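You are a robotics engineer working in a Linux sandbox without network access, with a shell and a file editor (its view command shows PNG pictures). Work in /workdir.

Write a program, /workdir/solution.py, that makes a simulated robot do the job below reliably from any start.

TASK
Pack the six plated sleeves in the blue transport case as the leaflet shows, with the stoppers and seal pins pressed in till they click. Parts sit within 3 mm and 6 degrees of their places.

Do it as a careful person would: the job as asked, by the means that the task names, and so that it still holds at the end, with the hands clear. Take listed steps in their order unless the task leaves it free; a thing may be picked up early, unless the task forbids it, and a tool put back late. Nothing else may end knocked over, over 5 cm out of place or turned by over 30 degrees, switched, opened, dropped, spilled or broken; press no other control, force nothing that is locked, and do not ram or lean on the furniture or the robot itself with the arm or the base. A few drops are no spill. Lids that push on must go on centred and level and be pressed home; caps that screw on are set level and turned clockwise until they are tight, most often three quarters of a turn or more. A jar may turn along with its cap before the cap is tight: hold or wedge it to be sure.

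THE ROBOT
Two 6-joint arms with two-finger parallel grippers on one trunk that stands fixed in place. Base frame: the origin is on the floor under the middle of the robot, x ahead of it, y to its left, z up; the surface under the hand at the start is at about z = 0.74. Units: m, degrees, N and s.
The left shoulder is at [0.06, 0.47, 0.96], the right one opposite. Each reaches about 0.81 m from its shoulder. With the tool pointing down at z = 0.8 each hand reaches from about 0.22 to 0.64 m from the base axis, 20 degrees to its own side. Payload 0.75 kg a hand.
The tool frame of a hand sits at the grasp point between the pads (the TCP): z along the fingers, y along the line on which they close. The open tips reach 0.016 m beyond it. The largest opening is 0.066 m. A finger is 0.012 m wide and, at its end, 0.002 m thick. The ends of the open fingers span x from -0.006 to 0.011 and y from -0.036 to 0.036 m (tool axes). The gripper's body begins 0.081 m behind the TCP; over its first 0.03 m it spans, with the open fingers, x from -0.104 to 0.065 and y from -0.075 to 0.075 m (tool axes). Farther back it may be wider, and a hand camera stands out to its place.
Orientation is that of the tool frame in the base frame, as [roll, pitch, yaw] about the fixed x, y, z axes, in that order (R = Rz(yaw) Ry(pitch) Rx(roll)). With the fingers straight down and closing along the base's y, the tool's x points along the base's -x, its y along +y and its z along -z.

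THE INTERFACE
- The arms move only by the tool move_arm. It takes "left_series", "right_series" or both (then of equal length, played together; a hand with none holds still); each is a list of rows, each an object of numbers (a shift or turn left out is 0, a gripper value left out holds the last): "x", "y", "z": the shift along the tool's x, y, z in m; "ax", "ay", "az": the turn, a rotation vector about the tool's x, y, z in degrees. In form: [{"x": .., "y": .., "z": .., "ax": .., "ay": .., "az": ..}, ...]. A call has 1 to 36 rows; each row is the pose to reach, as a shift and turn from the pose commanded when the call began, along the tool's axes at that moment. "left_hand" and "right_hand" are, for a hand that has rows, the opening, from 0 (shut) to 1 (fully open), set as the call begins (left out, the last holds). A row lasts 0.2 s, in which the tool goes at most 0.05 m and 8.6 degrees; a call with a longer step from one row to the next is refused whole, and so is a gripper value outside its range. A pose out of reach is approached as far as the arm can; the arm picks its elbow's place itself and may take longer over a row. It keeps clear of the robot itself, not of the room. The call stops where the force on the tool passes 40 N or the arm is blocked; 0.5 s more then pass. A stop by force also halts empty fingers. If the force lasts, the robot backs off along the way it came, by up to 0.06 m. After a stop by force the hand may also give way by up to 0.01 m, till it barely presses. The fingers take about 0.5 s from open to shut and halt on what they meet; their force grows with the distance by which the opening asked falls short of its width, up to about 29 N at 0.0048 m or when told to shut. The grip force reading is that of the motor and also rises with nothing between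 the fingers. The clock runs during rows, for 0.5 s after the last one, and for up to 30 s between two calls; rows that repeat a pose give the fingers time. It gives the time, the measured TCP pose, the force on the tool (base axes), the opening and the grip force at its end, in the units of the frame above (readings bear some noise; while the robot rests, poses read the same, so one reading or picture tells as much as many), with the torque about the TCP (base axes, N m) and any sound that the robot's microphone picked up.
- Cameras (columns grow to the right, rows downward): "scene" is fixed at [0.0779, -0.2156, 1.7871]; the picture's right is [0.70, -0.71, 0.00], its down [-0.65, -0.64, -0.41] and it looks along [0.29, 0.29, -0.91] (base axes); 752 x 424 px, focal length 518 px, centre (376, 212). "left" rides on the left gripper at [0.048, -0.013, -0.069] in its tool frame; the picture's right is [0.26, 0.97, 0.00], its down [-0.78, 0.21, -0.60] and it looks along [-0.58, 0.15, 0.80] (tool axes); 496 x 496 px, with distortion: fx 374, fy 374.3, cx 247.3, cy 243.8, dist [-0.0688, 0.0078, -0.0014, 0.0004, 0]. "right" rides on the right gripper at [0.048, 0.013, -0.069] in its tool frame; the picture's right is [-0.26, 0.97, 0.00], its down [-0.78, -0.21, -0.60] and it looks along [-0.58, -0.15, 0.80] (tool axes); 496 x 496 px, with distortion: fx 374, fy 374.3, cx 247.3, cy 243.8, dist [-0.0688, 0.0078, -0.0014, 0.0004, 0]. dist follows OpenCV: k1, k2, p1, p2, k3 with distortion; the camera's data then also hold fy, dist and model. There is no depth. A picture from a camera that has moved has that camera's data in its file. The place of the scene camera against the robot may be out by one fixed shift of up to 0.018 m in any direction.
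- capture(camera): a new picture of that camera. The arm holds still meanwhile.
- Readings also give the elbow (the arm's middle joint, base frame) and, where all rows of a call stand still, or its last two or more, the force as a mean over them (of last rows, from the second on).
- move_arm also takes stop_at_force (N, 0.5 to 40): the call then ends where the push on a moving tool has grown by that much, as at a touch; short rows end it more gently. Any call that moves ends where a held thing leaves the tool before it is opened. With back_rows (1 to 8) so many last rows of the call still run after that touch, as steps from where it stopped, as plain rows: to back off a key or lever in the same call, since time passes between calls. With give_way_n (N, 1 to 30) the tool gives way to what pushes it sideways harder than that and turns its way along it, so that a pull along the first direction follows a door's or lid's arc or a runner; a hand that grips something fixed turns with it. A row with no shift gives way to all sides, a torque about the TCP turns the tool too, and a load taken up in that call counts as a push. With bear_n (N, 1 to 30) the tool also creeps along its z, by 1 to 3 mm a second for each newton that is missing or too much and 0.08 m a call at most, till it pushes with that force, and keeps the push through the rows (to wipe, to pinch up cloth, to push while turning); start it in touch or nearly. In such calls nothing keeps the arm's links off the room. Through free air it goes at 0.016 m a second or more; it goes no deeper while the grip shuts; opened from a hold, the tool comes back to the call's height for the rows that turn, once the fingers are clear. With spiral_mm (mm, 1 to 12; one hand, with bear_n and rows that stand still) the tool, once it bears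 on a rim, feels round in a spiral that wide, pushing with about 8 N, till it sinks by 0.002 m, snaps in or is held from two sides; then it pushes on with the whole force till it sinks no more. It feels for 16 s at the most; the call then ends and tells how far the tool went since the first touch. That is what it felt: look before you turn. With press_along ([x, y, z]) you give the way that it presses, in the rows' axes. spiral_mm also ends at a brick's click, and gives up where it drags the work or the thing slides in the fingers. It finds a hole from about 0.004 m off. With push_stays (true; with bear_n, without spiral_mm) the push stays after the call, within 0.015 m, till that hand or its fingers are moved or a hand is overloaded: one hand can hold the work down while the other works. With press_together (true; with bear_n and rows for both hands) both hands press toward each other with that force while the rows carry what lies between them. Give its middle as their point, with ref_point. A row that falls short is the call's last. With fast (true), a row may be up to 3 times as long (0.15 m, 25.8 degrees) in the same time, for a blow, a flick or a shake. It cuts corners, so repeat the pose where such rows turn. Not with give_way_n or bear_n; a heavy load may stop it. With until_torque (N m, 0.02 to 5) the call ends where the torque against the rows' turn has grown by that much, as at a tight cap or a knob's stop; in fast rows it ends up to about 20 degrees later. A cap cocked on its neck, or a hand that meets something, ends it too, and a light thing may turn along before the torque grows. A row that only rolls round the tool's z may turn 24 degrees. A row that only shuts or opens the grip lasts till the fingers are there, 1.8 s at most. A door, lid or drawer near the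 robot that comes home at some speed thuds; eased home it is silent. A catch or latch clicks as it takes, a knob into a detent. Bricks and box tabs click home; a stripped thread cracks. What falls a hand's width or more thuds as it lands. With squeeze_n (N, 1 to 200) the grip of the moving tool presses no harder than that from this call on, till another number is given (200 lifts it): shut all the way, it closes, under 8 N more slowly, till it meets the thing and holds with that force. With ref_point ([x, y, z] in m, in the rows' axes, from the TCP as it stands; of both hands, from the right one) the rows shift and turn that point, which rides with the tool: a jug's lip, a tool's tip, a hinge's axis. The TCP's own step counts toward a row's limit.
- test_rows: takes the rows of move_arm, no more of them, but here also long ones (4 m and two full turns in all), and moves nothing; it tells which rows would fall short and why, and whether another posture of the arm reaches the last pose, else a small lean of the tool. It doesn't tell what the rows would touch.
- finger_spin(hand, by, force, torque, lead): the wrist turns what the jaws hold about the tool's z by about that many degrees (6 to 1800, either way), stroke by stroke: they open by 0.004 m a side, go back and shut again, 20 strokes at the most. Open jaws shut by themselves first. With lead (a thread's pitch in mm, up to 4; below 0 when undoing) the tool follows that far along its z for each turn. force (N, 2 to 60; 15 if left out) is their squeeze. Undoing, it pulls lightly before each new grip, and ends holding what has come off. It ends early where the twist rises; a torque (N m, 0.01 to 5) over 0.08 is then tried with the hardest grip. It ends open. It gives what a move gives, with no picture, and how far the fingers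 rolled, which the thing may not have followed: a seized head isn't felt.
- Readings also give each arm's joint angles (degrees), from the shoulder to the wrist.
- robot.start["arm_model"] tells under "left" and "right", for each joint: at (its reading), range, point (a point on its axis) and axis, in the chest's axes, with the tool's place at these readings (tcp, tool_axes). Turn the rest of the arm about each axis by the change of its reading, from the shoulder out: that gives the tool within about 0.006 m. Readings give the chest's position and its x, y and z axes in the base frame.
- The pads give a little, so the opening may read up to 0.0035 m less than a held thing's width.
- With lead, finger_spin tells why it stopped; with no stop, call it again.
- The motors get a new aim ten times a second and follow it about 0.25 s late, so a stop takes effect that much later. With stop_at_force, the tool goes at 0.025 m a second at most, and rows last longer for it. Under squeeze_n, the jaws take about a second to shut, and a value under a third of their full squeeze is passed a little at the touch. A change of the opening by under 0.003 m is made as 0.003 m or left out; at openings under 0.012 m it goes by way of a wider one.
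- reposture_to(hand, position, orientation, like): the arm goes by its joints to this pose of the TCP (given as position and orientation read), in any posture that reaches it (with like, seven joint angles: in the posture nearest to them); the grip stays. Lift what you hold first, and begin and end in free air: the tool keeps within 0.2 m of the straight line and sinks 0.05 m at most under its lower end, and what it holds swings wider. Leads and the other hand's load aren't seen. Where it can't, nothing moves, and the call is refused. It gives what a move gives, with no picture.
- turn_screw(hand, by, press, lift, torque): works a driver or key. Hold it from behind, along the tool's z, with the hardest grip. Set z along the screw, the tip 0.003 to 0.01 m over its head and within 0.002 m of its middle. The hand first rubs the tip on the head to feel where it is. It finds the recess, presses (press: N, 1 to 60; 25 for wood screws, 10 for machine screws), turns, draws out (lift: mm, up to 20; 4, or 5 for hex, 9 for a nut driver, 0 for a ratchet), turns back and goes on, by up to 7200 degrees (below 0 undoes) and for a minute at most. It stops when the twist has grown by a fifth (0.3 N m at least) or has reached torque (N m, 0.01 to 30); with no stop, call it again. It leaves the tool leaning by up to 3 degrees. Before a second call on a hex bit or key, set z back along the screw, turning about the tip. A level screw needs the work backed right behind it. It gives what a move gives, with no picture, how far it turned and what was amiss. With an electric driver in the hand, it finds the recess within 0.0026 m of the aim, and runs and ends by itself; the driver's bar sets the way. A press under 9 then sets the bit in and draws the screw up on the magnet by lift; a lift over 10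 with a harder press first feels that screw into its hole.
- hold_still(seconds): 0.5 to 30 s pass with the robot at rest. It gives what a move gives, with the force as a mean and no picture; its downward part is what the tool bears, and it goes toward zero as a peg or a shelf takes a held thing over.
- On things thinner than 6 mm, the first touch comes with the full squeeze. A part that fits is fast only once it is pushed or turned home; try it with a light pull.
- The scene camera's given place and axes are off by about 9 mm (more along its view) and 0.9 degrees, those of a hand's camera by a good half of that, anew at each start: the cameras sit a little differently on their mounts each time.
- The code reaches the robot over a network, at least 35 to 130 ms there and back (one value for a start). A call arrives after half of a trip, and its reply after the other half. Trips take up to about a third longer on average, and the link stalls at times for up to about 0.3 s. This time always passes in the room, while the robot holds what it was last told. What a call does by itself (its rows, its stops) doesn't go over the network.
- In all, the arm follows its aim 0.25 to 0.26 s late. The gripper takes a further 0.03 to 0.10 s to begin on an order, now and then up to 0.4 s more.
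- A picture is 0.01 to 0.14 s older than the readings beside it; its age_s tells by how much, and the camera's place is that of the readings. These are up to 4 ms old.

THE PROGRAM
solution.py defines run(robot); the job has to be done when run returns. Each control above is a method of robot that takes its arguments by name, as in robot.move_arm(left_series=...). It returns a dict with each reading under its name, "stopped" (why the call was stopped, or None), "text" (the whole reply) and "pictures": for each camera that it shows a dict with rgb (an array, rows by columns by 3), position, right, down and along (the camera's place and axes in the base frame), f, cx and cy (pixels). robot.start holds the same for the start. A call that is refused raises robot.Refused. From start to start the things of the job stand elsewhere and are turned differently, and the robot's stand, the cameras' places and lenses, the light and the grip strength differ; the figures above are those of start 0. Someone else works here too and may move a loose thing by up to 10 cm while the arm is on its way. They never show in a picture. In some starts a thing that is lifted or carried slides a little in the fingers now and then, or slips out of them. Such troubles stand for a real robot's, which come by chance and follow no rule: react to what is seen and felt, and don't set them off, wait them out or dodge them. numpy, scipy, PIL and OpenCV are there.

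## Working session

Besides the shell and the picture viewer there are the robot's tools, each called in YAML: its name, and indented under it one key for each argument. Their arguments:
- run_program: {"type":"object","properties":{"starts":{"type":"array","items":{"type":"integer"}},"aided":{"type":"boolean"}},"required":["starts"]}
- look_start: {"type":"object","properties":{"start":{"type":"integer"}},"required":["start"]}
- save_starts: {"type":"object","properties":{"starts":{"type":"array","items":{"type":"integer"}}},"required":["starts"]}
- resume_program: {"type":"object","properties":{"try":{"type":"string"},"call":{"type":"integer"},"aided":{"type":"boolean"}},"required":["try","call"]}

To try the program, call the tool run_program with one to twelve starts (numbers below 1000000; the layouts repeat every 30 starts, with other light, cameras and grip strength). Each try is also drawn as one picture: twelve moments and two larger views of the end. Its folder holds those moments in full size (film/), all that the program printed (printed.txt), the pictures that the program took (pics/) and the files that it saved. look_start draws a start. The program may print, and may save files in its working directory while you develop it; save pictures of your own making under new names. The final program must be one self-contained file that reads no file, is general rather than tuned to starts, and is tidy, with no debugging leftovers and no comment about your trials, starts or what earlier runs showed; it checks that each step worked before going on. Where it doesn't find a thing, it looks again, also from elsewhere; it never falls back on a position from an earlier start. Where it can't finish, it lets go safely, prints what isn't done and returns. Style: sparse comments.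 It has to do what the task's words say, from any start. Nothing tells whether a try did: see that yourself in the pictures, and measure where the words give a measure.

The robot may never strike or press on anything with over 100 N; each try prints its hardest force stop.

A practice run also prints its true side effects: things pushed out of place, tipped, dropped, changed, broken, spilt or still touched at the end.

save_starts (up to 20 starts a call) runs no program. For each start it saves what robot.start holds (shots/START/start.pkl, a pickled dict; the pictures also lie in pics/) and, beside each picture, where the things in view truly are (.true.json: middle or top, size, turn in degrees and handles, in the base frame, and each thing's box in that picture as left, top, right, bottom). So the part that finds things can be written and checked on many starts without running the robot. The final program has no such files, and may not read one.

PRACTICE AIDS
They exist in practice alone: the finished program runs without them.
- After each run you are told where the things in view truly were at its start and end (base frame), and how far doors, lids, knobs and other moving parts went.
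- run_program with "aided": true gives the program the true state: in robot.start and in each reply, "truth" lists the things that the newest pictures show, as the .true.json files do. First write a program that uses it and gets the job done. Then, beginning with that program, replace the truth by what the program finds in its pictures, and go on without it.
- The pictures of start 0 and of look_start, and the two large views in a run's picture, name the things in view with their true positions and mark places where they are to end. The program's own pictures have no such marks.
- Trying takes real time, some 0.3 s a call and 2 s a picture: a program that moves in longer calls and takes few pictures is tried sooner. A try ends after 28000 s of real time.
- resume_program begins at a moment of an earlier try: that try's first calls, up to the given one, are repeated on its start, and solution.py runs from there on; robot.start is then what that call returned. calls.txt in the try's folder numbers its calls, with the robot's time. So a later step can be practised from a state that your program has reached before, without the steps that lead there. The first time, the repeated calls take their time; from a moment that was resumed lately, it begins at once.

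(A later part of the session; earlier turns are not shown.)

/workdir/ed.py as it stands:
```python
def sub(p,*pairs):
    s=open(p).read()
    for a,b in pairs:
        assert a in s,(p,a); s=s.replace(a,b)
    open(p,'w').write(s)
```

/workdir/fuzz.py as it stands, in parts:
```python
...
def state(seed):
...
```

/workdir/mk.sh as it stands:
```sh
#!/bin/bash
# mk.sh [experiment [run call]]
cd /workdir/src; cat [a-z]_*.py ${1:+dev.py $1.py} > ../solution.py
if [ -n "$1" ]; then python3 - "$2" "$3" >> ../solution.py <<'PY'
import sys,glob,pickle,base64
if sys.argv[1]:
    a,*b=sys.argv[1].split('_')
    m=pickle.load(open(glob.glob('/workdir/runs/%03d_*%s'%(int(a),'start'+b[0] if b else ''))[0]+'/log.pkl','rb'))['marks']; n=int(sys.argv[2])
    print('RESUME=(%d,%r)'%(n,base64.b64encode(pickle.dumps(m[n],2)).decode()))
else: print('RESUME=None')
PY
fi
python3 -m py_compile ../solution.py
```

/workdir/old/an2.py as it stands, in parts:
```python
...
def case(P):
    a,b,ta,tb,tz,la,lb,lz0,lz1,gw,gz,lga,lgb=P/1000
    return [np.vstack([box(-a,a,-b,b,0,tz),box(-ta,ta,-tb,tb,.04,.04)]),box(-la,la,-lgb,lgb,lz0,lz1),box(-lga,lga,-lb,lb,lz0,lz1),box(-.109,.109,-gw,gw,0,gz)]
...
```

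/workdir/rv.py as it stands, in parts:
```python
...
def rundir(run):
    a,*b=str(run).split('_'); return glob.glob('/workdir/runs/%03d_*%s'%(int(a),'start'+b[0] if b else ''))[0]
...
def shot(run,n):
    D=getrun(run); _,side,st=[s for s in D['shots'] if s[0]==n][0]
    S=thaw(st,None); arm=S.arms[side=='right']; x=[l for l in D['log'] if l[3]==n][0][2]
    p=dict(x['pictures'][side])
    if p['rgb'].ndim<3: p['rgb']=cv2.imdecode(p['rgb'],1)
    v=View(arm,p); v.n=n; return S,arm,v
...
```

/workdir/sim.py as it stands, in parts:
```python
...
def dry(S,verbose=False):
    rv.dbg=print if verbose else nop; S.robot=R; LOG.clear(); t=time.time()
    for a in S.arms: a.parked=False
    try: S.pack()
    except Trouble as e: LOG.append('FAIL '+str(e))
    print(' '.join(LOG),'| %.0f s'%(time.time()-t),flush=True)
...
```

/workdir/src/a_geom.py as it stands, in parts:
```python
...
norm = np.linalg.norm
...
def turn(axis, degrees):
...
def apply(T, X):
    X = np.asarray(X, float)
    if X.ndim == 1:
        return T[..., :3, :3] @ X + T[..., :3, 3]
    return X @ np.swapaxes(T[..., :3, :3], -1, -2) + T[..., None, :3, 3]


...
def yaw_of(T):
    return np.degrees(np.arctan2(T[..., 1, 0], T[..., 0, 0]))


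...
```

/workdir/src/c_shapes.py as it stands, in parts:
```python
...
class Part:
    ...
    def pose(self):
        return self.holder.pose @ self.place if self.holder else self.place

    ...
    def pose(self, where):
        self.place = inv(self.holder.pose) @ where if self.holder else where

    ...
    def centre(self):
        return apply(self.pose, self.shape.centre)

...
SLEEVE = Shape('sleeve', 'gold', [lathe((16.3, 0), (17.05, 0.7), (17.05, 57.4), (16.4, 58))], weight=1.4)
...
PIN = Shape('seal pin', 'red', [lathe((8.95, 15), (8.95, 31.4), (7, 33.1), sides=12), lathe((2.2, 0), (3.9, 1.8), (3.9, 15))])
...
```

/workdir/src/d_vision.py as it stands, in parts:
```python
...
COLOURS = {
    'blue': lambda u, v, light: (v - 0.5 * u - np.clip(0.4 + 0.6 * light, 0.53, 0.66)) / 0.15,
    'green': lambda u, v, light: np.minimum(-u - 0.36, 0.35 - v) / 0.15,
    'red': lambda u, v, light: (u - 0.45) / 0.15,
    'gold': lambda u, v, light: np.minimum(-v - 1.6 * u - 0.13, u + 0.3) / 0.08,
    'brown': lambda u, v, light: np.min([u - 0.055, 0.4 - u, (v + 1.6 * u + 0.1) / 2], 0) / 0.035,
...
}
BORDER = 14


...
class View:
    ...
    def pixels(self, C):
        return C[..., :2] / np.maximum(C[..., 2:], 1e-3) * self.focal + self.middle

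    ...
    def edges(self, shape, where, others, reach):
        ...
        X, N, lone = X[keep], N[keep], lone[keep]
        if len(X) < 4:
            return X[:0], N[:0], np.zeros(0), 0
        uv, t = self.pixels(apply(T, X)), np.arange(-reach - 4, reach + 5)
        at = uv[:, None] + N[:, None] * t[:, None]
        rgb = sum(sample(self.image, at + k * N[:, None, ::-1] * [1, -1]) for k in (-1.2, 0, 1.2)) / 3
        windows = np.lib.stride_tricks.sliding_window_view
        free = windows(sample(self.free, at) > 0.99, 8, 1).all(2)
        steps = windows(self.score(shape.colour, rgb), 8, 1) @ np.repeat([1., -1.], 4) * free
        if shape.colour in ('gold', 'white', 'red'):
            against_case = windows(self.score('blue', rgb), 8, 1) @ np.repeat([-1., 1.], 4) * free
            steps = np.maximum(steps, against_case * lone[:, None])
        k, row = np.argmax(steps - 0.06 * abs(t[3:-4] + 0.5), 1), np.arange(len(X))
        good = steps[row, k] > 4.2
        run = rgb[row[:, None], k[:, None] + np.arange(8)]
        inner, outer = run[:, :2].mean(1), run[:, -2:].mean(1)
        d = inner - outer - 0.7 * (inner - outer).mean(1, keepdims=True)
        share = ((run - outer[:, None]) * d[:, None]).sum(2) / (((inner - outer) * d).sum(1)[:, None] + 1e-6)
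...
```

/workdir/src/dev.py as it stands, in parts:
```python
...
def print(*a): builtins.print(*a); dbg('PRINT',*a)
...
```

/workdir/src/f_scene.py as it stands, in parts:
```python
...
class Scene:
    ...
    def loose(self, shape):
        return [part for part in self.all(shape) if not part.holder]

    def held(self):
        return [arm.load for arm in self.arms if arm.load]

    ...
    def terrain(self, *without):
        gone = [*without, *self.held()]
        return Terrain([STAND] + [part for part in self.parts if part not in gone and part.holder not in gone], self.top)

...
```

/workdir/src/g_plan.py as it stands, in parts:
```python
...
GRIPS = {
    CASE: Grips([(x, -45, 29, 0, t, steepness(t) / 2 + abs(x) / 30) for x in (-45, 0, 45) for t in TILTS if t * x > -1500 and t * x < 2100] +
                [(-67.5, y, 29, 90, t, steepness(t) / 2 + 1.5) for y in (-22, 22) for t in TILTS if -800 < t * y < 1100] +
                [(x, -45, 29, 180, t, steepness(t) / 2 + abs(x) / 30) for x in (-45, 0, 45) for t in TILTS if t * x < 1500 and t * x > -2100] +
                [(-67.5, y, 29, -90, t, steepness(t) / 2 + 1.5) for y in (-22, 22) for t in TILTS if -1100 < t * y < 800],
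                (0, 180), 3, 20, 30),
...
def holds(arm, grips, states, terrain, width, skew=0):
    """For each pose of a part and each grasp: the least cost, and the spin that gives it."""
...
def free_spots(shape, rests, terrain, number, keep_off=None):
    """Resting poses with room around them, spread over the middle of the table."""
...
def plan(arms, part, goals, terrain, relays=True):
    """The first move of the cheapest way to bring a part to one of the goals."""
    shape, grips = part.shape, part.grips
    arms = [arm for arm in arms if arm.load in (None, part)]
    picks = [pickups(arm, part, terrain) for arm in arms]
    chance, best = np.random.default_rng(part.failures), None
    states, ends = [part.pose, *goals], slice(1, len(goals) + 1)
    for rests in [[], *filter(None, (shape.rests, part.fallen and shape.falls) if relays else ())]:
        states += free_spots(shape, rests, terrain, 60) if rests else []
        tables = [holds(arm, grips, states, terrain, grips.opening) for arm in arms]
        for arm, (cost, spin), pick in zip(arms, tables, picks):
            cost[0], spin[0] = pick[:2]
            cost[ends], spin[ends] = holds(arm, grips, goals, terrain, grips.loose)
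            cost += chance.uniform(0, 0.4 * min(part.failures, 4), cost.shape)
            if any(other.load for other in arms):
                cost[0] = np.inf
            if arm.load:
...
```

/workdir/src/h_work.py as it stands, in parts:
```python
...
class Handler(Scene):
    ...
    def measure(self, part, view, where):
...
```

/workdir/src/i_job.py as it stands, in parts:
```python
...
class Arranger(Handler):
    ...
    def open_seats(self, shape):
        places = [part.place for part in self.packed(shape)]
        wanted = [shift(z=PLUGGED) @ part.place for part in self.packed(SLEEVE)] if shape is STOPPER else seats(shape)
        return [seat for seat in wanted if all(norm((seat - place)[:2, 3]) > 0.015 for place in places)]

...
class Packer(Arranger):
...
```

```bash
cd /workdir && cat > t48.py <<'EOF'
import sys
sys.argv=['x']
from rv import *
import rv,re
old=COLOURS['gold']
new=lambda u,v,light: np.maximum(np.minimum(-v - 1.6 * u - 0.13, u + 0.3) / 0.08,(light-1.55)/0.1)
rv.dbg=lambda *a:None
for run in ['37_79','37_72','37_76','37_77','37_78','37_80','37_81','37_82','36_68','36_69','36_70','36_71']:
    calls=sorted({int(m) for m in re.findall(r'measure (\d+) sleeve',open(rundir(run)+'/out.txt').read())})
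    R=[]
    for n in calls:
        S,arm,v=shot(run,n)
        P=[p for p in S.loose(SLEEVE) if p not in S.held()]
        if not P: continue
        p=min(P,key=lambda p:norm(v.pixels(apply(v.from_world,p.centre))-[260,180]))
        out=[]
        for f in (old,new):
            COLOURS['gold']=f; out.append(S.measure(p,v,p.pose))
        a,b=out
        R.append((a.share,b.share,norm((a.pose-b.pose)[:2,3])*1e3))
    R=np.array(R); print(run,len(R),'wood',np.median(arm.woods,0)[2].round(),'old',np.sort(R[:,0])[:4].round(2),R[:,0].mean().round(2),'new',np.sort(R[:,1])[:4].round(2),R[:,1].mean().round(2),'dmm',R[:,2].max().round(2),flush=True)
EOF
python3 t48.py
```

```text
Traceback (most recent call last):
  File "/workdir/t48.py", line 12, in <module>
    S,arm,v=shot(run,n)
            ~~~~^^^^^^^
  File "/workdir/rv.py", line 17, in shot
    S=thaw(st,None); arm=S.arms[side=='right']; x=[l for l in D['log'] if l[3]==n][0][2]
  File "<string>", line 2081, in thaw
TypeError: cannot unpack non-iterable NoneType object
```

```bash
cd /workdir && sed -i 's/        S,arm,v=shot(run,n)/        try: S,arm,v=shot(run,n)\n        except Exception: continue/' t48.py && python3 t48.py
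```

```text
37_79 15 wood 128.0 old [0.   0.23 0.32 0.36] 0.66 new [0.   0.51 0.52 0.56] 0.7 dmm 4.27
37_72 14 wood 147.0 old [0.53 0.64 0.67 0.71] 0.79 new [0.53 0.64 0.67 0.71] 0.79 dmm 0.03
37_76 16 wood 164.0 old [0.62 0.62 0.63 0.67] 0.79 new [0.62 0.63 0.63 0.67] 0.79 dmm 0.01
37_77 12 wood 118.0 old [0.68 0.72 0.72 0.72] 0.82 new [0.68 0.72 0.72 0.72] 0.82 dmm 0.0
37_78 12 wood 123.0 old [0.66 0.7  0.74 0.74] 0.8 new [0.66 0.7  0.74 0.74] 0.8 dmm 0.0
37_80 12 wood 132.0 old [0.63 0.66 0.67 0.71] 0.79 new [0.63 0.66 0.67 0.71] 0.79 dmm 0.02
37_81 13 wood 139.0 old [0.06 0.75 0.78 0.8 ] 0.77 new [0.06 0.75 0.78 0.8 ] 0.77 dmm 0.08
37_82 16 wood 117.0 old [0.56 0.57 0.59 0.62] 0.76 new [0.56 0.57 0.59 0.62] 0.76 dmm 0.16
36_68 12 wood 144.0 old [0.56 0.67 0.72 0.72] 0.8 new [0.56 0.67 0.72 0.72] 0.8 dmm 0.06
36_69 12 wood 136.0 old [0.6  0.63 0.64 0.64] 0.75 new [0.6  0.63 0.64 0.64] 0.75 dmm 0.0
36_70 12 wood 137.0 old [0.45 0.52 0.56 0.61] 0.71 new [0.45 0.52 0.56 0.61] 0.71 dmm 0.07
36_71 12 wood 144.0 old [0.57 0.58 0.63 0.68] 0.76 new [0.57 0.58 0.63 0.68] 0.76 dmm 0.03
```

```bash
cd /workdir && cp -r src old/src_037 && python3 - <<'EOF'
from ed import sub
sub('src/d_vision.py',("""        steps = windows(self.score(shape.colour, rgb), 8, 1) @ np.repeat([1., -1.], 4) * free
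""","""        score = self.score(shape.colour, rgb)
        if shape.colour == 'gold':
            # Glare burns the plating out to white.
            score = np.maximum(score, np.minimum((rgb[..., 1] - GLARE) / 12, 1))
        steps = windows(score, 8, 1) @ np.repeat([1., -1.], 4) * free
"""),("BORDER = 14\n","BORDER, GLARE = 14, 215\n"))
EOF
sed -i "s/for f in (old,new):/for f in (999,215):/; s/COLOURS\['gold'\]=f;/rv.GLARE=f;/" t48.py && python3 t48.py
```

```text
37_79 15 wood 128.0 old [0.   0.23 0.32 0.36] 0.66 new [0.   0.46 0.56 0.61] 0.7 dmm 4.15
37_72 14 wood 147.0 old [0.53 0.64 0.67 0.71] 0.79 new [0.53 0.64 0.67 0.71] 0.79 dmm 0.03
37_76 16 wood 164.0 old [0.62 0.62 0.63 0.67] 0.79 new [0.62 0.63 0.63 0.67] 0.79 dmm 0.01
37_77 12 wood 118.0 old [0.68 0.72 0.72 0.72] 0.82 new [0.68 0.72 0.72 0.72] 0.82 dmm 0.0
37_78 12 wood 123.0 old [0.66 0.7  0.74 0.74] 0.8 new [0.66 0.7  0.74 0.74] 0.8 dmm 0.0
37_80 12 wood 132.0 old [0.63 0.66 0.67 0.71] 0.79 new [0.63 0.66 0.67 0.71] 0.79 dmm 0.0
37_81 13 wood 139.0 old [0.06 0.75 0.78 0.8 ] 0.77 new [0.06 0.75 0.78 0.8 ] 0.77 dmm 0.08
37_82 16 wood 117.0 old [0.56 0.57 0.59 0.62] 0.76 new [0.56 0.57 0.59 0.62] 0.76 dmm 0.0
36_68 12 wood 144.0 old [0.56 0.67 0.72 0.72] 0.8 new [0.56 0.67 0.72 0.72] 0.8 dmm 0.1
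36_69 12 wood 136.0 old [0.6  0.63 0.64 0.64] 0.75 new [0.6  0.63 0.64 0.64] 0.75 dmm 0.0
36_70 12 wood 137.0 old [0.45 0.52 0.56 0.61] 0.71 new [0.45 0.52 0.56 0.61] 0.71 dmm 0.05
36_71 12 wood 144.0 old [0.57 0.58 0.63 0.68] 0.76 new [0.57 0.58 0.63 0.68] 0.76 dmm 0.03
```

```bash
cd /workdir && cat fuzz.py | head -70; grep -nE '^== call|TROUBLE' runs/037_*start76/out.txt | tail -40
```

```text
# fuzz.py mode seed0 seed1 : plan-level runs with noise (mode n), someone-moves (m) or lying sleeves (s)
import sim,rv,sys,time
from sim import *
F=pickle.load(open('firsts.pkl','rb')); BY={}
for k,v in F.items():
    if k in TOPS or any(a[1]=='top' for a,b in v[0][1]): BY.setdefault(int(k.split('_')[1])%30,[]).append(k)
CAL=[a.calibration for k in F for a in thaw(F[k],None).arms]
def jolt(p,mm,deg): p.pose=shift(*rng.normal(size=2)*mm*MM)@about(p.centre,rng.normal()*deg)@p.pose
def displace(S,p,rests,lo,hi,room):
    T=S.terrain(p)
    for _ in range(200):
        d=apply(turn('z',rng.uniform(0,360)),[rng.uniform(lo,hi),0,0])
        if rests: r=rests[rng.integers(len(rests))]; w=on_table(*(p.centre+d-apply(r,p.shape.centre))[:2])@r
        else: w=shift(*d)@p.pose
        c=apply(w,p.shape.centre)
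        if T.room((shift(z=.002)@w)[None],skin(p.shape))[0]>=room and T.bears(w[None],skin(p.shape,.03))[0] and (rests or min(norm(c-a.shoulder) for a in S.arms)<.76):
            p.pose=w; LOG.append('<%s %s>'%(p.shape.name,(c*1e3).round()[:2])); return True
def take2(S,m):
    p=m.part
    if 'm' in MODE and p.shape not in DIVIDERS and S.events<2 and rng.random()<.07 and displace(S,p,None,.05,.1,3): S.events+=1; raise Trouble('moved')
    if 's' in MODE and p.shape is SLEEVE and S.events<2 and rng.random()<.3 and displace(S,p,SLEEVE.falls,0,.12,1): S.events+=1; p.makeshift=None; raise Trouble('fell')
    if p.makeshift: LOG.append('END')
    take(S,m)
def set2(S,m): set_down(S,m); m.part.makeshift=None; jolt(m.part,1.2,1.2)
def put_down(S):
    for a in S.arms:
        if a.load: LOG.append('PUTDOWN'); p=a.load; a.load=None; p.makeshift=None; p.pose=shift(z=-.1)@p.pose
Packer.take,Packer.set_down,Packer.put_down=take2,set2,put_down
def state(seed):
    global rng
    rng=np.random.default_rng(seed); k=rng.choice(BY[seed%30]); S=thaw(F[k],None); S.events=0
    if k in TOPS: S.top=TOPS[k]
    for a in S.arms: a.calibrate(CAL[rng.integers(len(CAL))])
    g=shift(*rng.normal(size=2)*.002)
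    for p in S.parts:
        p.pose=g@p.pose
        if p.shape not in (RACK,*DIVIDERS): jolt(p,1,1.5)
    return k,S
if __name__=='__main__':
    MODE=sys.argv[1]
    for seed in range(*map(int,sys.argv[2:5])) if sys.argv[3]!='-v' else [int(sys.argv[2])]:
        k,S=state(seed); print(MODE,seed,k,end=': '); dry(S,'-v' in sys.argv)
730:TROUBLE 1040 the seal pin does not click in
731:== call 1041 t 2009.2 real 2313 seal pin
745:== call 1061 t 2033.4 real 2363 seal pin
746:TROUBLE 1061 the seal pin has turned in the hand
753:== call 1072 t 2063.0 real 2395 seal pin
754:TROUBLE 1072 something lies under the seal pin
755:== call 1073 t 2066.2 real 2399 seal pin
758:== call 1076 t 2081.6 real 2415 seal pin
759:TROUBLE 1076 the seal pin has turned in the hand
772:== call 1094 t 2111.6 real 2453 seal pin
773:TROUBLE 1094 something lies under the seal pin
777:== call 1101 t 2130.4 real 2473 seal pin
779:== call 1101 t 2130.4 real 2473 seal pin
787:== call 1114 t 2152.3 real 2496 seal pin
790:== call 1117 t 2165.8 real 2513 seal pin
791:TROUBLE 1117 the seal pin has turned in the hand
799:== call 1128 t 2196.3 real 2548 seal pin
801:== call 1128 t 2196.3 real 2548 seal pin
809:== call 1142 t 2216.7 real 2570 seal pin
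812:== call 1145 t 2231.6 real 2589 seal pin
813:TROUBLE 1145 the seal pin has turned in the hand
821:== call 1154 t 2254.6 real 2626 seal pin
823:== call 1154 t 2254.6 real 2626 seal pin
831:== call 1171 t 2296.0 real 2675 seal pin
834:== call 1175 t 2313.6 real 2704 seal pin
835:TROUBLE 1175 the seal pin has turned in the hand
844:== call 1185 t 2342.1 real 2753 seal pin
846:== call 1185 t 2342.1 real 2753 seal pin
854:== call 1199 t 2362.6 real 2784 seal pin
857:== call 1202 t 2377.4 real 2811 seal pin
858:TROUBLE 1202 the seal pin has turned in the hand
865:== call 1210 t 2402.1 real 2853 seal pin
867:== call 1210 t 2402.1 real 2853 seal pin
875:== call 1223 t 2421.3 real 2878 seal pin
878:== call 1226 t 2436.0 real 2905 seal pin
879:TROUBLE 1226 the seal pin has turned in the hand
888:== call 1236 t 2464.3 real 2951 seal pin
890:== call 1236 t 2464.3 real 2951 seal pin
898:== call 1247 t 2478.7 real 2973 seal pin
907:== call 1261 t 2519.8 real 3036 end
```

```bash
cd /workdir && grep -vE 'measure|settle|TRUE|lower|bring' runs/037_*start76/out.txt | grep -n -A22 '== call 905' | cut -c1-170; (timeout 500 python3 fuzz.py n 0 30 2 > f0.txt 2>&1 & timeout 500 python3 fuzz.py n 1 30 2 > f1.txt 2>&1; wait); cat f0.txt f1.txt | cut -c1-220
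```

```text
231:== call 905 t 1799.5 real 1902 seal pin
232-   left [0.35 0.2  0.75] goal None cost 15.2 skew 0 grasp [ 1.5 -0.  24. ] tilt 90
233-   gripped 0.0165 [ 1.2  0.3 -0.6  0.1  0.3 -0.3] q [-42.79  28.56 111.73  -1.23  40.18  -9.35]
234-   in hand 917 seal pin [(44, 45), (46, 47), (45, 47)] [ 0.5 -0.   0.2 -0.  -0.1  0.1] w 0.0165
235-== call 917 t 1820.6 real 1924 seal pin
236-   left [0.35 0.2  0.78] goal None cost 15.2 skew 0 grasp [ 1.5 -0.  24. ] tilt 90
237-   in hand 919 seal pin [(44, 46), (45, 47), (44, 47)] [ 0.1 -0.  -0.  -0.  -0.2  0.1] w 0.0165
238-   off [-1.1 -1.2 -0.4 -0.   0.4 -0.2]
239-== call 924 t 1835.1 real 1943 seal pin
240-   right [0.35 0.09 0.75] goal 0 cost 9.7 skew 0 grasp [ 1.1 -0.  24. ] tilt 50
241-   gripped 0.0165 [ 0.   0.5  0.2 -0.6  0.6  0.5] q [ 73.46  57.62  63.13 -49.39  44.35  88.01]
242-   in hand 941 seal pin [(14, 28), (16, 29), (16, 28)] [-0.2  0.  -0.1  0.   0.1  0. ] w 0.0165
243-== call 941 t 1871.3 real 1981 seal pin
244-   right [0.35 0.1  0.78] goal 0 cost 8.3 skew 0 grasp [ 1.1 -0.  24. ] tilt 50
245-   in hand 944 seal pin [(19, 29), (25, 34), (28, 36)] [ 0.   0.1 -0.4 -0.1 -4.  -0.2] w 0.0165
246-   off [-6.6 -1.3 -0.3  0.   4.7  0.5]
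247-   in hand 948 seal pin [(25, 32), (24, 33), (23, 32)] [-0.   0.   0.  -0.  -0.1 -0. ] w 0.0165
248-   off [-0.8  0.2  0.  -0.3  1.1 -0.1]
249-   HOP seal pin 0 14.7
250-   in hand 957 seal pin [(21, 32), (23, 35), (22, 36)] [-0.   0.  -0.  -0.  -0.2 -0. ] w 0.0165
251-   off [-0.2 -0.3 -0.4 -0.   0.2  0. ]
252-   HOP seal pin 1 14.7
253-   in hand 963 seal pin [(17, 32), (19, 35), (20, 35)] [ 0.   0.   0.  -0.  -0.1 -0. ] w 0.0165
n 0 27_0: [q3=46] skew-35 [q3=46] piL10> diL7 diL5 diL6 slL4 slL4 slL4 slL5 slL5 slL6 stL4 stR4 stL5 stL5 stL5 stR6 hoR7 piR7 piL27> piR21> piL16E | 18 s
n 2 32_32: caL4> diL5 diL4 diL4 slL4 slL4 slL4 slL4 slL4 slL6 stL4 stR5 stL6 stR6 stR9 stL9 hoR8 piL16> piR7 piL22> piL16E | 24 s
n 4 23_4: skew21 piR8> caR5> diL6 diL5 diL6 slL4 slL4 slL4 slL5 slL6 slL7 stL4 stR4 stR5 stR5 stR6 stR6 hoR5 piR6 piR18> piL12> piL7 | 12 s
n 6 24_6: DRAG caL7> diL8 diL7 diL9 slL4 slL5 slR5 slL5 slL9 [q3=43] slR19> slL10 stL5 stR5 stR6 stR6 stR7 stR10 hoR9 piR6 piR16> piL7 | 11 s
n 8 36_68: caL5> diL6 diL5 diL6 slL4 slL4 slL4 slL4 slL5 slR8 stR4 stL5 stR5 stR5 stR6 stR8 hoR6 piL6 piR13> piR6 | 9 s
n 10 36_70: DRAG [q3=45] skew35 [q3=45] piR11> diL9 diL6 diL7 slL4 slL4 slL5 slL6 slL7 slL8 stL6 stR7 stL8 stR8> stL4 stR8> stL5 stR9 skew-28 hoR16> hoL7 piR7 piL12> piL7 | 14 s
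n 12 36_72: [q3=43] piL9> caL4> skew14 piL24> piR5> diL4 diL4 diL5 slL4 slL4 slL4 slL4 slL5 slL8 stL4 stL4 stL5 stL6 stR8> stL4 stR8> stL4 hoR11> hoL6 piR11 [q3=41] piL11 | 18 s
n 14 27_14: caL6> diL6 diL4 diL5 slL4 slL4 slL4 slL4 slL4 slL5 stL5 stR5 stR6 stR7 stR7 stR8> stL4 hoR10 piR6 piR21> skew-28 piL7 | 12 s
n 16 32_46: stR4> caL7> diL8 diL6 diL9 slL4 slR4 slL5 slL5 slL8> slR4 slL8 stR4 stR4 stL4 stL5 stR5 stL6 skew-28 hoR7 piL7 piL20> piR15E | 8 s
n 18 28_18: slL12> diL5 diL5 diL5 slL4 slL4 slL4 slL5 slL6 slL7 stL4 stL5 stR5 stR6 stR6 stL6 hoR7 piL9 piR12> piR6 | 13 s
n 20 28_20: caL5> diL5 diL4 diL5 slL4 slL4 slL4 slL4 slL4 slL7 stL4 stL5 stR6 stL6 stR7 stR8> stL4 hoR10> hoL6 piR11> piR6 skew21 piL6 | 10 s
n 22 28_22: caL5> diL4 diL4 diL4 slL4 slL4 slL4 slL4 slL4 slL5 stL4 stL4 stR5 stL5 stR6 stR8> stL4 hoR6 piR7 piL23> piL16E | 10 s
n 24 28_24: caL5> diL7 diL5 diL6 slL4 slL4 slL4 slL4 slL4 slL5 stL4 stR5 stR5 stR6 stR7 stR8> stL4 hoR10 piR7 piR14> piL8 | 9 s
n 26 24_26: diL5 diL4 diL5 slL4 slL4 slL4 slL4 slL5 slL5 hoR10> hoL6> stR8> stL4 stL4 stL4 stL5 stL6 stR14> stL4 hoL5 piR7 piL13> piL7 | 44 s
n 28 25_28: DRAG slL4> caR4> diL7 diL5 diL7 slR4 slL4 slL4 slL4 slR4 slR7 stR4 stR4 stR4 stR5 stR5 stR6 hoR5 piR6 piR18> piL12> piL6 | 8 s
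n 1 27_1: caR9> diL5 diL4 diL5 slL4 slL4 slL4 slL4 slL5 slL7 stR5 stR6 stR7 stR7 stR7 stR8> stL4 hoR14> [q3=45] hoL9 piL7 piL17> piR8 | 19 s
n 3 25_3: caR6> [q3=40] diL10 diL5 diL7 slL4 slL4 slL5 slL5 slL6 slL7 stR4 stR4 stR4 stL5 stR5 stR6 hoR5 piR14> piL7 skew-21 piR15E | 12 s
n 5 32_35: caR6> diL8 diL5 diL5 slL4 slL4 slL4 slL4 slL5 slL7 stL4 stR5 stR5 stR6 stR6 stR8 hoR5 piR6 [q3=39] piL18> piL8 | 10 s
n 7 33_37: diL6 diL5 diL5 slL4 slL4 slL4 slL4 slL5 slL6 stL4 stL4 stR5 stR6 stR8 [q3=43] stL8 [q3=36] hoR13 piR8 skew14 piL7 | 15 s
n 9 24_9: diL5 diL4 diL5 slL4 slL4 slL4 slL4 slL4 slL5 stL4 stL4 stL5 stL5 stR6 stL7 skew21 hoR9 skew7 piL8 piL13> piR6 | 5 s
n 11 23_11: diL7 diL6 diL8 slL4 slR4 slL4 slL5 slL7 slL8 stR4 stL5 stR5 stR5 stR6 stL13 hoR6 piR6 piL13> piL6 | 10 s
n 13 36_73: caL6> diL4 diL5 diL5 slL4 slL4 slL4 slL4 slL5 slL5 stL5 stR5 stR6 stR7 stR7 stR8> stL4 hoR11> hoL6 piL8 [q3=42] piL21> piR8 | 12 s
n 15 36_75: caL4> diL4 diL4 diL4 slL4 slL4 slL4 slL4 slL4 slL4 stL5 stR5 stR6 stR7 stR8 stR8> stL4 hoR9 piR12> piR6 piR25> skew-28 piL7 | 12 s
n 17 27_17: caR6> diL5 diL4 diL5 slL4 slL4 slL4 slL5 slL5 slL7 stL4 stR4 stR5 stR6 stR6 stR7 hoR6 piR6 piR14> piL9 | 8 s
n 19 33_49: caR4> diL8 diL5 diL6 slL4 slL4 slL5 slL5 slL6 slL7 stR4 stL4 stR5 stR5 stR5 [q3=46] stR11 hoR5 piL12> piL6 piL18> piR12> piR6 | 11 s
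n 21 28_21: caL5> skew14 piL11> diL8 diL4 diL4 slL4 slL4 slL4 slL4 slL5 slL11 stL5 stL5 stL7 stR8 stR10> stL4 stR11> stL5 hoR10 piL7 piR16> piL7 | 16 s
n 23 28_23: DRAG caR5> diL5 diL4 diL4 slL4 slL4 slL4 slL4 slL4 slL4 stR5 stL5 stR6 stL6 stR7 stR8> stL4 hoR6 piR6 piR18> piL9 | 11 s
n 25 28_25: diL4 diL4 diL5 slL4 slL4 slL4 slL4 slL5 slR11 stL4 stL4 stL5 stR7 stL8 [q3=37] stL11 hoR9> hoL4 piL7 piL14> piR7 | 8 s
n 27 25_27: caL5> diL6 diL4 diL5 slL4 slL4 slL4 slL4 slL4 slL5 stL4 stL4 stL4 stR7 stR8 stR8> stL4 hoR12 piR7 piR13> skew7 piL7 | 11 s
n 29 25_29: caR11> caL7> [q3=38] diL10 diL5 diL7 slL4 slL4 slL4 slL4 slL4 slL5 stR7 stR8> stL4 stR8> stL4 stR8> stL4 stR8> stL4 stR8> stL4 hoR8> hoL4 skew-14 piL7 piR12> piR7 | 19 s
```

```bash
cd /workdir && cat sim.py; sed -n 1,118p src/a_geom.py | grep -n -A6 'def aim'; grep -n -B1 -A6 'PIN = ' src/c_shapes.py
```

```text
# plan-level dry run of the whole job from a surveyed state
from map import *
import time,rv,mkscenes
class R: 
    n=0; marks={}; t0=0; now=0; Refused=KeyError
LOG=[]
def take(self,m):
    q=m.arm.joints(m.reach(m.part.pose))
    if q[2]<46: LOG.append('[q3=%.0f]'%q[2])
    if m.skew: m.part.pose=about(apply(m.part.pose@m.grasp,TIP),m.skew)@m.part.pose; LOG.append('skew%d'%m.skew); return
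    m.arm.load,m.arm.choice,m.arm.grasp=m.part,m.choice,inv(m.grasp); m.part.holder=None; m.part.place=shift(z=.1)@m.part.pose
    LOG.append('%s%s%.0f%s'%(m.part.shape.name.split()[-1][:2],m.arm.side[0].upper(),m.cost,'E' if m.part.shape is PIN and m.goal is not None and m.grasp[2,0]>0 and abs(m.target[2,2])>.9 else ''))
def set_down(self,m): m.arm.load=None; m.part.pose=m.target; LOG[-1]+='>'
def put(self,m): m.arm.q=m.arm.joints(m.target@m.grasp); self.tgt=m.target
def release(self,arm,holder=None): p=arm.load; arm.load=None; p.holder=holder; p.pose=self.tgt
def drag(self,m,place,foot=0):
    mo=place@inv(m.part.place); LOG.append('DRAG')
    for p in self.all(RACK)+self.loose(LONG)+self.loose(SHORT): p.pose=mo@p.pose
def nop(*a,**k): pass
for n,f in dict(take=take,set_down=set_down,slot_in=put,stand_in=put,press_in=put,cover=put,release=release,drag=drag,seek=nop,inspect=nop,see=nop,travel=nop,locate=nop,look_at=nop,straighten=nop,back_off=nop).items(): setattr(Packer,n,f)
rv.mark=rv.truth=nop
def dry(S,verbose=False):
    rv.dbg=print if verbose else nop; S.robot=R; LOG.clear(); t=time.time()
    for a in S.arms: a.parked=False
    try: S.pack()
    except Trouble as e: LOG.append('FAIL '+str(e))
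    print(' '.join(LOG),'| %.0f s'%(time.time()-t),flush=True)
TOPS=pickle.load(open('tops.pkl','rb'))
def first(run):
    M=getrun(run)['marks']; S=thaw(M[min(M)],None)
    if run in TOPS: S.top=TOPS[run]
    return S
def made(s):
    S=first('23_7')
    for a in S.arms: a.calibrate(np.zeros(21))
    P,T=mkscenes.layout(s,vars(rv)); S.parts=P; S.case=S.all(CASE)[0]; S.home=None
    L=S.all(LONG)[0]; mid=min(S.all(SHORT),key=lambda p:norm(p.centre-L.centre)); P.append(Part(RACK,on_table(*mid.centre[:2],yaw_of(L.pose))))
    far=min(p.centre[0] for p in P)>.335; S.top=(GROUND[...,0]>(.326 if far else .276))&(GROUND[...,1]>S.case.centre[1]-.41)
    P.append(Part(BLOCK,on_table(.4 if far else .345,S.case.centre[1],90)))
    for shape in(STOPPER,PIN,PIN): P.append(Part(shape,free_spots(shape,shape.rests,S.terrain(),9)[-1]))
    return S
if __name__=='__main__':
    for r in sys.argv[1:]:
        if r!='-v': print(r,end=': '); dry(first(r) if '_' in r else made(int(r)),'-v' in sys.argv)
115:def aim(azimuth, tilt):
116-    """Tool pointing down, then swung by tilt towards azimuth, its camera behind."""
117-    return turn('z', azimuth) @ turn('y', 180 - np.asarray(tilt, float))
118-
91-CLOSED = Shape('case', 'blue', [s / MM for s in CASE.solids] + [s / MM + [0, 0, 20] for s in HOOD.solids], [HOOD.plain[0] / MM + [0, 0, 20]])
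92:PIN = Shape('seal pin', 'red', [lathe((8.95, 15), (8.95, 31.4), (7, 33.1), sides=12), lathe((2.2, 0), (3.9, 1.8), (3.9, 15))])
93-RACK = Shape('rack', 'brown', [box(75.1, 50.1, (0, 18))])
94-BLOCK = Shape('pin block', 'brown', [box(40, 15, (0, 20))])
95-LEAFLET = Shape('leaflet', 'white', [np.vstack([box((0, 130), 210, (0,)), box((115, 130), 210, (265,))])])
96-
97-DIVIDERS = LONG, SHORT
98-SMALL = SLEEVE, STOPPER, PIN
```

```bash
cd /workdir && cat > t49.py <<'EOF'
import sys
sys.argv=['x','n']
import fuzz
from fuzz import *
fuzz.MODE='n'
G=GRIPS[PIN]; ts=np.arange(-140,141,5)
adv=Packer.advance
def advance(S,shape):
    if shape is PIN and not S.held():
        goals=[S.case.pose@s for s in S.open_seats(PIN)]
        print(' case',S.case.pose[:2,3].round(3),round(yaw_of(S.case.pose)),'pins',[(p.centre.round(2),round(yaw_of(p.pose@turn('y',-90)))) for p in S.loose(PIN)])
        T=S.terrain()
        for g in goals:
            for a in S.arms:
                c=holds(a,G,[g],T,G.loose)[0][0]
                print('   goal',g[:2,3].round(3),a.side,{int(t):round(float(x),1) for t,x in zip(ts,c) if np.isfinite(x) and abs(t)>=30})
    return adv(S,shape)
Packer.advance=advance
for seed in (0,2,16,22,3):
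    k,S=state(seed); print(seed,k); dry(S)
EOF
python3 t49.py 2>&1 | cut -c1-250
```

```text
0 27_0
 case [0.47 0.05] 89 pins [(array([0.36, 0.  , 0.75]), -19), (array([ 0.36, -0.08,  0.75]), -61)]
   goal [ 0.47 -0.05] left {}
   goal [ 0.47 -0.05] right {-50: 1.6, -45: 1.5, -40: 1.4, -35: 1.3, -30: 1.3, 30: 0.8, 35: 1.2, 40: 1.5, 45: 1.8, 50: 2.0, 55: 2.3, 60: 2.6}
   goal [0.47 0.14] left {-50: 1.8, -45: 1.7, -40: 1.2, -35: 1.1, -30: 1.1, 30: 1.1, 35: 1.4, 40: 1.5, 45: 1.7, 50: 1.8, 55: 2.0, 60: 2.2}
   goal [0.47 0.14] right {}
 case [0.47 0.05] 89 pins [(array([0.36, 0.  , 0.75]), -19)]
   goal [0.47 0.14] left {-50: 1.8, -45: 1.7, -40: 1.2, -35: 1.1, -30: 1.1, 30: 1.1, 35: 1.4, 40: 1.5, 45: 1.7, 50: 1.8, 55: 2.0, 60: 2.2}
   goal [0.47 0.14] right {}
 case [0.47 0.05] 89 pins [(array([ 0.33, -0.04,  0.75]), -78)]
   goal [0.47 0.14] left {-50: 1.8, -45: 1.7, -40: 1.2, -35: 1.1, -30: 1.1, 30: 1.1, 35: 1.4, 40: 1.5, 45: 1.7, 50: 1.8, 55: 2.0, 60: 2.2}
   goal [0.47 0.14] right {}
 case [0.47 0.05] 89 pins [(array([ 0.37, -0.02,  0.75]), 180)]
   goal [0.47 0.14] left {-50: 1.8, -45: 1.7, -40: 1.2, -35: 1.1, -30: 1.1, 30: 1.1, 35: 1.4, 40: 1.5, 45: 1.7, 50: 1.8, 55: 2.0, 60: 2.2}
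   goal [0.47 0.14] right {}
[q3=46] skew-35 [q3=46] piL10> diL7 diL5 diL6 slL4 slL4 slL4 slL5 slL5 slL6 stL4 stR4 stL5 stL5 stL5 stR6 hoR7 piR7 piL27> piR21> piL16E | 10 s
2 32_32
 case [0.45 0.1 ] 91 pins [(array([0.36, 0.18, 0.75]), 30), (array([0.29, 0.08, 0.75]), 45)]
   goal [0.45 0.  ] left {}
   goal [0.45 0.  ] right {-50: 1.8, -45: 1.6, -40: 1.5, -35: 1.4, -30: 1.4, 30: 0.7, 35: 1.1, 40: 1.5, 45: 1.8, 50: 2.1, 55: 2.4, 60: 2.8}
   goal [0.44 0.2 ] left {-50: 1.5, -45: 1.4, -40: 0.9, -35: 0.9, -30: 0.9, 30: 1.4, 35: 1.4, 40: 1.5, 45: 1.6, 50: 1.7, 55: 1.8, 60: 2.2}
   goal [0.44 0.2 ] right {}
 case [0.45 0.1 ] 91 pins [(array([ 0.39, -0.1 ,  0.75]), -80), (array([0.29, 0.08, 0.75]), 45)]
   goal [0.45 0.  ] left {}
   goal [0.45 0.  ] right {-50: 1.8, -45: 1.6, -40: 1.5, -35: 1.4, -30: 1.4, 30: 0.7, 35: 1.1, 40: 1.5, 45: 1.8, 50: 2.1, 55: 2.4, 60: 2.8}
   goal [0.44 0.2 ] left {-50: 1.5, -45: 1.4, -40: 0.9, -35: 0.9, -30: 0.9, 30: 1.4, 35: 1.4, 40: 1.5, 45: 1.6, 50: 1.7, 55: 1.8, 60: 2.2}
   goal [0.44 0.2 ] right {}
 case [0.45 0.1 ] 91 pins [(array([0.29, 0.08, 0.75]), 45)]
   goal [0.44 0.2 ] left {-50: 1.5, -45: 1.4, -40: 0.9, -35: 0.9, -30: 0.9, 30: 1.4, 35: 1.4, 40: 1.5, 45: 1.6, 50: 1.7, 55: 1.8, 60: 2.2}
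   goal [0.44 0.2 ] right {}
 case [0.45 0.1 ] 91 pins [(array([ 0.35, -0.  ,  0.75]), 178)]
   goal [0.44 0.2 ] left {-50: 1.5, -45: 1.4, -40: 0.9, -35: 0.9, -30: 0.9, 30: 1.4, 35: 1.4, 40: 1.5, 45: 1.6, 50: 1.7, 55: 1.8, 60: 2.2}
   goal [0.44 0.2 ] right {}
caL4> diL5 diL4 diL4 slL4 slL4 slL4 slL4 slL4 slL6 stL4 stR5 stL6 stR6 stR9 stL9 hoR8 piL16> piR7 piL22> piL16E | 15 s
16 32_46
 case [ 0.4  -0.08] 77 pins [(array([0.35, 0.2 , 0.75]), 141), (array([0.42, 0.31, 0.75]), -94)]
   goal [ 0.38 -0.17] left {}
   goal [ 0.38 -0.17] right {-50: 1.0, -45: 1.1, -40: 1.0, -35: 1.0, -30: 1.0, 30: 1.5, 35: 1.7, 40: 1.8, 45: 1.8, 50: 1.9, 55: 1.9, 60: 2.0}
   goal [0.42 0.01] left {-50: 1.6, -45: 1.4, -40: 1.4, -35: 1.3, -30: 1.2, 30: 0.8, 35: 1.2, 40: 1.5, 45: 1.7, 50: 1.9, 55: 2.1, 60: 2.4}
   goal [0.42 0.01] right {}
 case [ 0.4  -0.08] 77 pins [(array([0.35, 0.2 , 0.75]), 141)]
   goal [ 0.38 -0.17] left {}
   goal [ 0.38 -0.17] right {-50: 1.0, -45: 1.1, -40: 1.0, -35: 1.0, -30: 1.0, 30: 1.5, 35: 1.7, 40: 1.8, 45: 1.8, 50: 1.9, 55: 1.9, 60: 2.0}
 case [ 0.4  -0.08] 77 pins [(array([0.35, 0.09, 0.75]), -159)]
   goal [ 0.38 -0.17] left {}
   goal [ 0.38 -0.17] right {-50: 1.0, -45: 1.1, -40: 1.0, -35: 1.0, -30: 1.0, 30: 1.5, 35: 1.7, 40: 1.8, 45: 1.8, 50: 1.9, 55: 1.9, 60: 2.0}
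stR4> caL7> diL8 diL6 diL9 slL4 slR4 slL5 slL5 slL8> slR4 slL8 stR4 stR4 stL4 stL5 stR5 stL6 skew-28 hoR7 piL7 piL20> piR15E | 9 s
22 28_22
 case [0.43 0.08] -103 pins [(array([ 0.38, -0.04,  0.75]), -56), (array([0.34, 0.04, 0.75]), 129)]
   goal [0.45 0.17] left {-50: 1.7, -45: 1.3, -40: 1.0, -35: 0.9, -30: 0.8, 30: 1.4, 35: 1.5, 40: 1.6, 45: 1.7, 50: 1.8, 55: 2.0, 60: 2.2}
   goal [0.45 0.17] right {}
   goal [ 0.41 -0.02] left {-35: 5.7, -30: 6.3, 35: 6.6, 50: 4.6, 55: 4.1, 60: 5.4}
   goal [ 0.41 -0.02] right {-50: 1.5, -45: 1.4, -40: 1.3, -35: 1.2, -30: 1.2, 30: 0.9, 35: 1.2, 40: 1.5, 45: 1.7, 50: 1.9, 55: 2.1, 60: 2.4}
 case [0.43 0.08] -103 pins [(array([0.34, 0.04, 0.75]), 129)]
   goal [0.45 0.17] left {-50: 1.7, -45: 1.3, -40: 1.0, -35: 0.9, -30: 0.8, 30: 1.4, 35: 1.5, 40: 1.6, 45: 1.7, 50: 1.8, 55: 2.0, 60: 2.2}
   goal [0.45 0.17] right {}
 case [0.43 0.08] -103 pins [(array([ 0.35, -0.06,  0.75]), 159)]
   goal [0.45 0.17] left {-50: 1.7, -45: 1.3, -40: 1.0, -35: 0.9, -30: 0.8, 30: 1.4, 35: 1.5, 40: 1.6, 45: 1.7, 50: 1.8, 55: 2.0, 60: 2.2}
   goal [0.45 0.17] right {}
caL5> diL4 diL4 diL4 slL4 slL4 slL4 slL4 slL4 slL5 stL4 stL4 stR5 stL5 stR6 stR8> stL4 hoR6 piR7 piL23> piL16E | 10 s
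3 25_3
 case [ 0.44 -0.02] 76 pins [(array([ 0.29, -0.09,  0.75]), 115), (array([0.37, 0.09, 0.75]), -125)]
   goal [ 0.42 -0.11] left {}
   goal [ 0.42 -0.11] right {-50: 1.2, -45: 1.2, -40: 1.1, -35: 1.0, -30: 1.1, 30: 1.3, 35: 1.5, 40: 1.6, 45: 1.7, 50: 1.8, 55: 2.0, 60: 2.2}
   goal [0.47 0.07] left {-50: 1.7, -45: 1.3, -40: 1.2, -35: 1.2, -30: 1.1, 30: 1.0, 35: 1.3, 40: 1.5, 45: 1.7, 50: 1.9, 55: 2.1, 60: 2.4}
   goal [0.47 0.07] right {}
 case [ 0.44 -0.02] 76 pins [(array([0.32, 0.07, 0.75]), 59), (array([0.37, 0.09, 0.75]), -125)]
   goal [ 0.42 -0.11] left {}
   goal [ 0.42 -0.11] right {-50: 1.2, -45: 1.2, -40: 1.1, -35: 1.0, -30: 1.1, 30: 1.3, 35: 1.5, 40: 1.6, 45: 1.7, 50: 1.8, 55: 2.0, 60: 2.2}
   goal [0.47 0.07] left {-50: 1.7, -45: 1.3, -40: 1.2, -35: 1.2, -30: 1.1, 30: 1.0, 35: 1.3, 40: 1.5, 45: 1.7, 50: 1.9, 55: 2.1, 60: 2.4}
   goal [0.47 0.07] right {}
 case [ 0.44 -0.02] 76 pins [(array([0.37, 0.09, 0.75]), -125)]
   goal [ 0.42 -0.11] left {}
   goal [ 0.42 -0.11] right {-50: 1.2, -45: 1.2, -40: 1.1, -35: 1.0, -30: 1.1, 30: 1.3, 35: 1.5, 40: 1.6, 45: 1.7, 50: 1.8, 55: 2.0, 60: 2.2}
 case [ 0.44 -0.02] 76 pins [(array([0.38, 0.09, 0.75]), -146)]
   goal [ 0.42 -0.11] left {}
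   goal [ 0.42 -0.11] right {-50: 1.2, -45: 1.2, -40: 1.1, -35: 1.0, -30: 1.1, 30: 1.3, 35: 1.5, 40: 1.6, 45: 1.7, 50: 1.8, 55: 2.0, 60: 2.2}
caR6> [q3=40] diL10 diL5 diL7 slL4 slL4 slL5 slL5 slL6 slL7 stR4 stR4 stR4 stL5 stR5 stR6 hoR5 piR14> piL7 skew-21 piR15E | 7 s
```

```bash
cd /workdir && python3 - <<'EOF'
from ed import sub
sub('src/g_plan.py',("free_spots(shape, rests, terrain, 60) if rests","free_spots(shape, rests, terrain, 240 if shape is PIN else 60) if rests"))
EOF
(timeout 550 python3 fuzz.py n 0 30 2 > g0.txt 2>&1 & timeout 550 python3 fuzz.py n 1 30 2 > g1.txt 2>&1; wait); cat g0.txt g1.txt | sed -E 's/: .* ho[LR][0-9]+ /: /' | cut -c1-220
```

```text
n 0 27_0: piR7 piL14> piL7 | 11 s
n 2 32_32: piL15> piR8 piL21> piR12> piL7 | 18 s
n 4 23_4: piR6 piR15> piL7 | 11 s
n 6 24_6: piR6 piL14> piL6 | 12 s
n 8 36_68: piL6 piR12> piR6 | 10 s
n 10 36_70: piR7 piL12> piL6 | 16 s
n 12 36_72: piR11 [q3=41] piL11 | 19 s
n 14 27_14: piR6 piR12> piL7 | 14 s
n 16 32_46: piL7 piL13> piR7 | 10 s
n 18 28_18: piL9 piR12> piR6 | 15 s
n 20 28_20: piR11> piR6 skew21 piL6 | 13 s
n 22 28_22: piR7 piL17> piL9 | 12 s
n 24 28_24: piR7 piR13> piL8 | 12 s
n 26 24_26: piR7 piR13> piL7 | 49 s
n 28 25_28: piR6 piR18> piL12> piL6 | 10 s
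n 1 27_1: piL7 piL17> piR8 | 11 s
n 3 25_3: piR13> piR6 piL14> piL6 | 9 s
n 5 32_35: piR6 piR14> piL10 | 8 s
n 7 33_37: piR8 skew14 piL7 | 13 s
n 9 24_9: piR11> piR6 piL13> piL7 | 7 s
n 11 23_11: piR6 piL13> piL6 | 11 s
n 13 36_73: piL8 [q3=40] piL20> piR7 | 13 s
n 15 36_75: piR12> piR6 piR17> piL8 | 13 s
n 17 27_17: piR6 piR14> piL7 | 8 s
n 19 33_49: piL12> piL6 piL15> piR7 | 12 s
n 21 28_21: piL7 piR15> piL7 | 18 s
n 23 28_23: piR6 piR17> piL8 | 13 s
n 25 28_25: piL7 piL13> piR7 | 10 s
n 27 25_27: piR7 piR13> piL7 | 14 s
n 29 25_29: skew-14 piL7 piR12> piR7 | 22 s
```

```bash
cd /workdir && cat src/dev.py src/e10.py | head -100; ./mk.sh e10 37_76 941
```

```text
import builtins, pickle, time, traceback, io, base64
def dbg(*a):
    with open('out.txt','a') as f: builtins.print(*a,file=f)
np.set_printoptions(precision=2,suppress=True,linewidth=220)
SHAPES={s.name:s for s in(CASE,LONG,SHORT,SLEEVE,STOPPER,HOOD,PIN,RACK,BLOCK,LEAFLET)}
class Recorder:
    def __init__(s,r,n=0): s.r=r; s.start=r.start; s.Refused=r.Refused; s.log=[('start',{},r.start,'')]; s.tag=''; s.n=n; s.marks={}; s.shots=[]; s.t0=time.time()
    def __getattr__(s,n):
        def f(**k):
            x=getattr(s.r,n)(**k); s.n+=1; s.log.append((n,k,small(x),s.n)); s.now=x.get('time_s') or vars(s).get('now')
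            if n=='move_arm':
                odd=[l for l in x['text'].split('\n') if 'reach' in l or not l.startswith(('left','right','chest','time_s','stop'))]
                if x['stopped'] or odd: dbg('   [call %d]'%s.n,x['stopped'],str(odd)[:300])
            return x
        return f
def small(x):
    x=dict(x); x['pictures']={c:dict(p,rgb=cv2.imencode('.jpg',p['rgb'],[1,97,cv2.IMWRITE_JPEG_SAMPLING_FACTOR,cv2.IMWRITE_JPEG_SAMPLING_FACTOR_444])[1]) for c,p in (x.get('pictures') or {}).items()}
    return x
def freeze(o):
    def conv(x):
        if isinstance(x,Shape): return ('S',x.name)
        if isinstance(x,Recorder): return ('R',)
        if isinstance(x,Grips): return ('G',[k for k,v in globals().items() if v is x][0])
        if isinstance(x,(Part,Arm)):
            k=id(x)
            if k not in table: table[k]=None; table[k]=(type(x).__name__,{a:conv(None if a=='patches' else b) for a,b in vars(x).items()})
            return ('O',k)
        if isinstance(x,np.ndarray): return ('A',x.tolist())
        if isinstance(x,(list,tuple)): return ('L',[conv(y) for y in x])
        if isinstance(x,dict): return ('D',[(conv(a),conv(b)) for a,b in x.items()])
        return ('V',x.item() if isinstance(x,np.generic) else x)
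    table={}; return conv(dict(vars(o))),table
def thaw(data,robot):
    top,table=data; made={}
    def conv(x):
        t=x[0]
        if t=='S': return SHAPES[x[1]]
        if t=='R': return robot
        if t=='G': return globals()[x[1]]
        if t=='O':
            if x[1] not in made:
                c,d=table[x[1]]; made[x[1]]=o=object.__new__(globals()[c]); o.__dict__.update({a:conv(b) for a,b in d.items()})
            return made[x[1]]
        if t=='A': return np.array(x[1])
        if t=='L': return [conv(y) for y in x[1]]
        if t=='D': return {conv(a):conv(b) for a,b in x[1]}
        return x[1]
    o=object.__new__(Packer); o.__dict__.update(conv(top))
    for p in o.parts: p.merit=0
    return o
def mark(S,text=''):
    S.robot.marks[S.robot.n]=freeze(S); dbg('== call',S.robot.n,'t',vars(S.robot).get('now'),'real %.0f'%(time.time()-S.robot.t0),text)
_see=Scene.see
def see(S,arm,*a,**k):
    v=_see(S,arm,*a,**k); v.n=S.robot.n
    S.robot.shots.append((S.robot.n,arm.side,freeze(S)) if UNSEEN not in S.parts else (S.robot.n,arm.side,None)); return v
Scene.see=see
def truth(S,*names):
    T=S.robot.capture(camera='scene').get('truth') or []
    T=T['things'] if isinstance(T,dict) else T
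    c=[t for t in T if 'case' in t['name']]
    for t in T:
        if c and any(n in t['name'] for n in names):
            d=apply(turn('z',-c[0]['yaw']),np.array(t['centre'])-c[0]['centre'])*1e3
            if abs(d[:2]).max()<130: dbg('   TRUE',t['name'],d,t['yaw']-c[0]['yaw'],t['foot_top_z'])
def print(*a): builtins.print(*a); dbg('PRINT',*a)
def run(robot):
    r=Recorder(robot,RESUME[0] if RESUME else 0)
    try:
        if RESUME: S=thaw(pickle.loads(base64.b64decode(RESUME[1])),r)
        else: S=Packer(r)
        main(S)
    except Exception:
        dbg(traceback.format_exc()); builtins.print(traceback.format_exc().splitlines()[-1])
    finally:
def describe(S):
    for a in S.arms:
        c=a.calibration; d=untwist(a.mount)
        dbg(a.side,'off',c[:6],'mount',d[:3]*1e3,np.degrees(d[3:]),'n',sum(s[0] is a for s in S.sightings))
    dbg('  '.join('%s(%.0f %.0f %.0f y%.0f)'%(p.shape.name,*p.centre*1e3,yaw_of(p.pose)) for p in S.parts))
def pr(T): x=untwist(T); return np.r_[x[:3]*1e3,np.degrees(x[3:])].round(1)
def main(S):
    try:
        if not RESUME: S.survey(); describe(S)
        S.pack()
    except (Trouble,S.robot.Refused) as t: print('Giving up:',t)
    S.finish(); mark(S,'end')
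```

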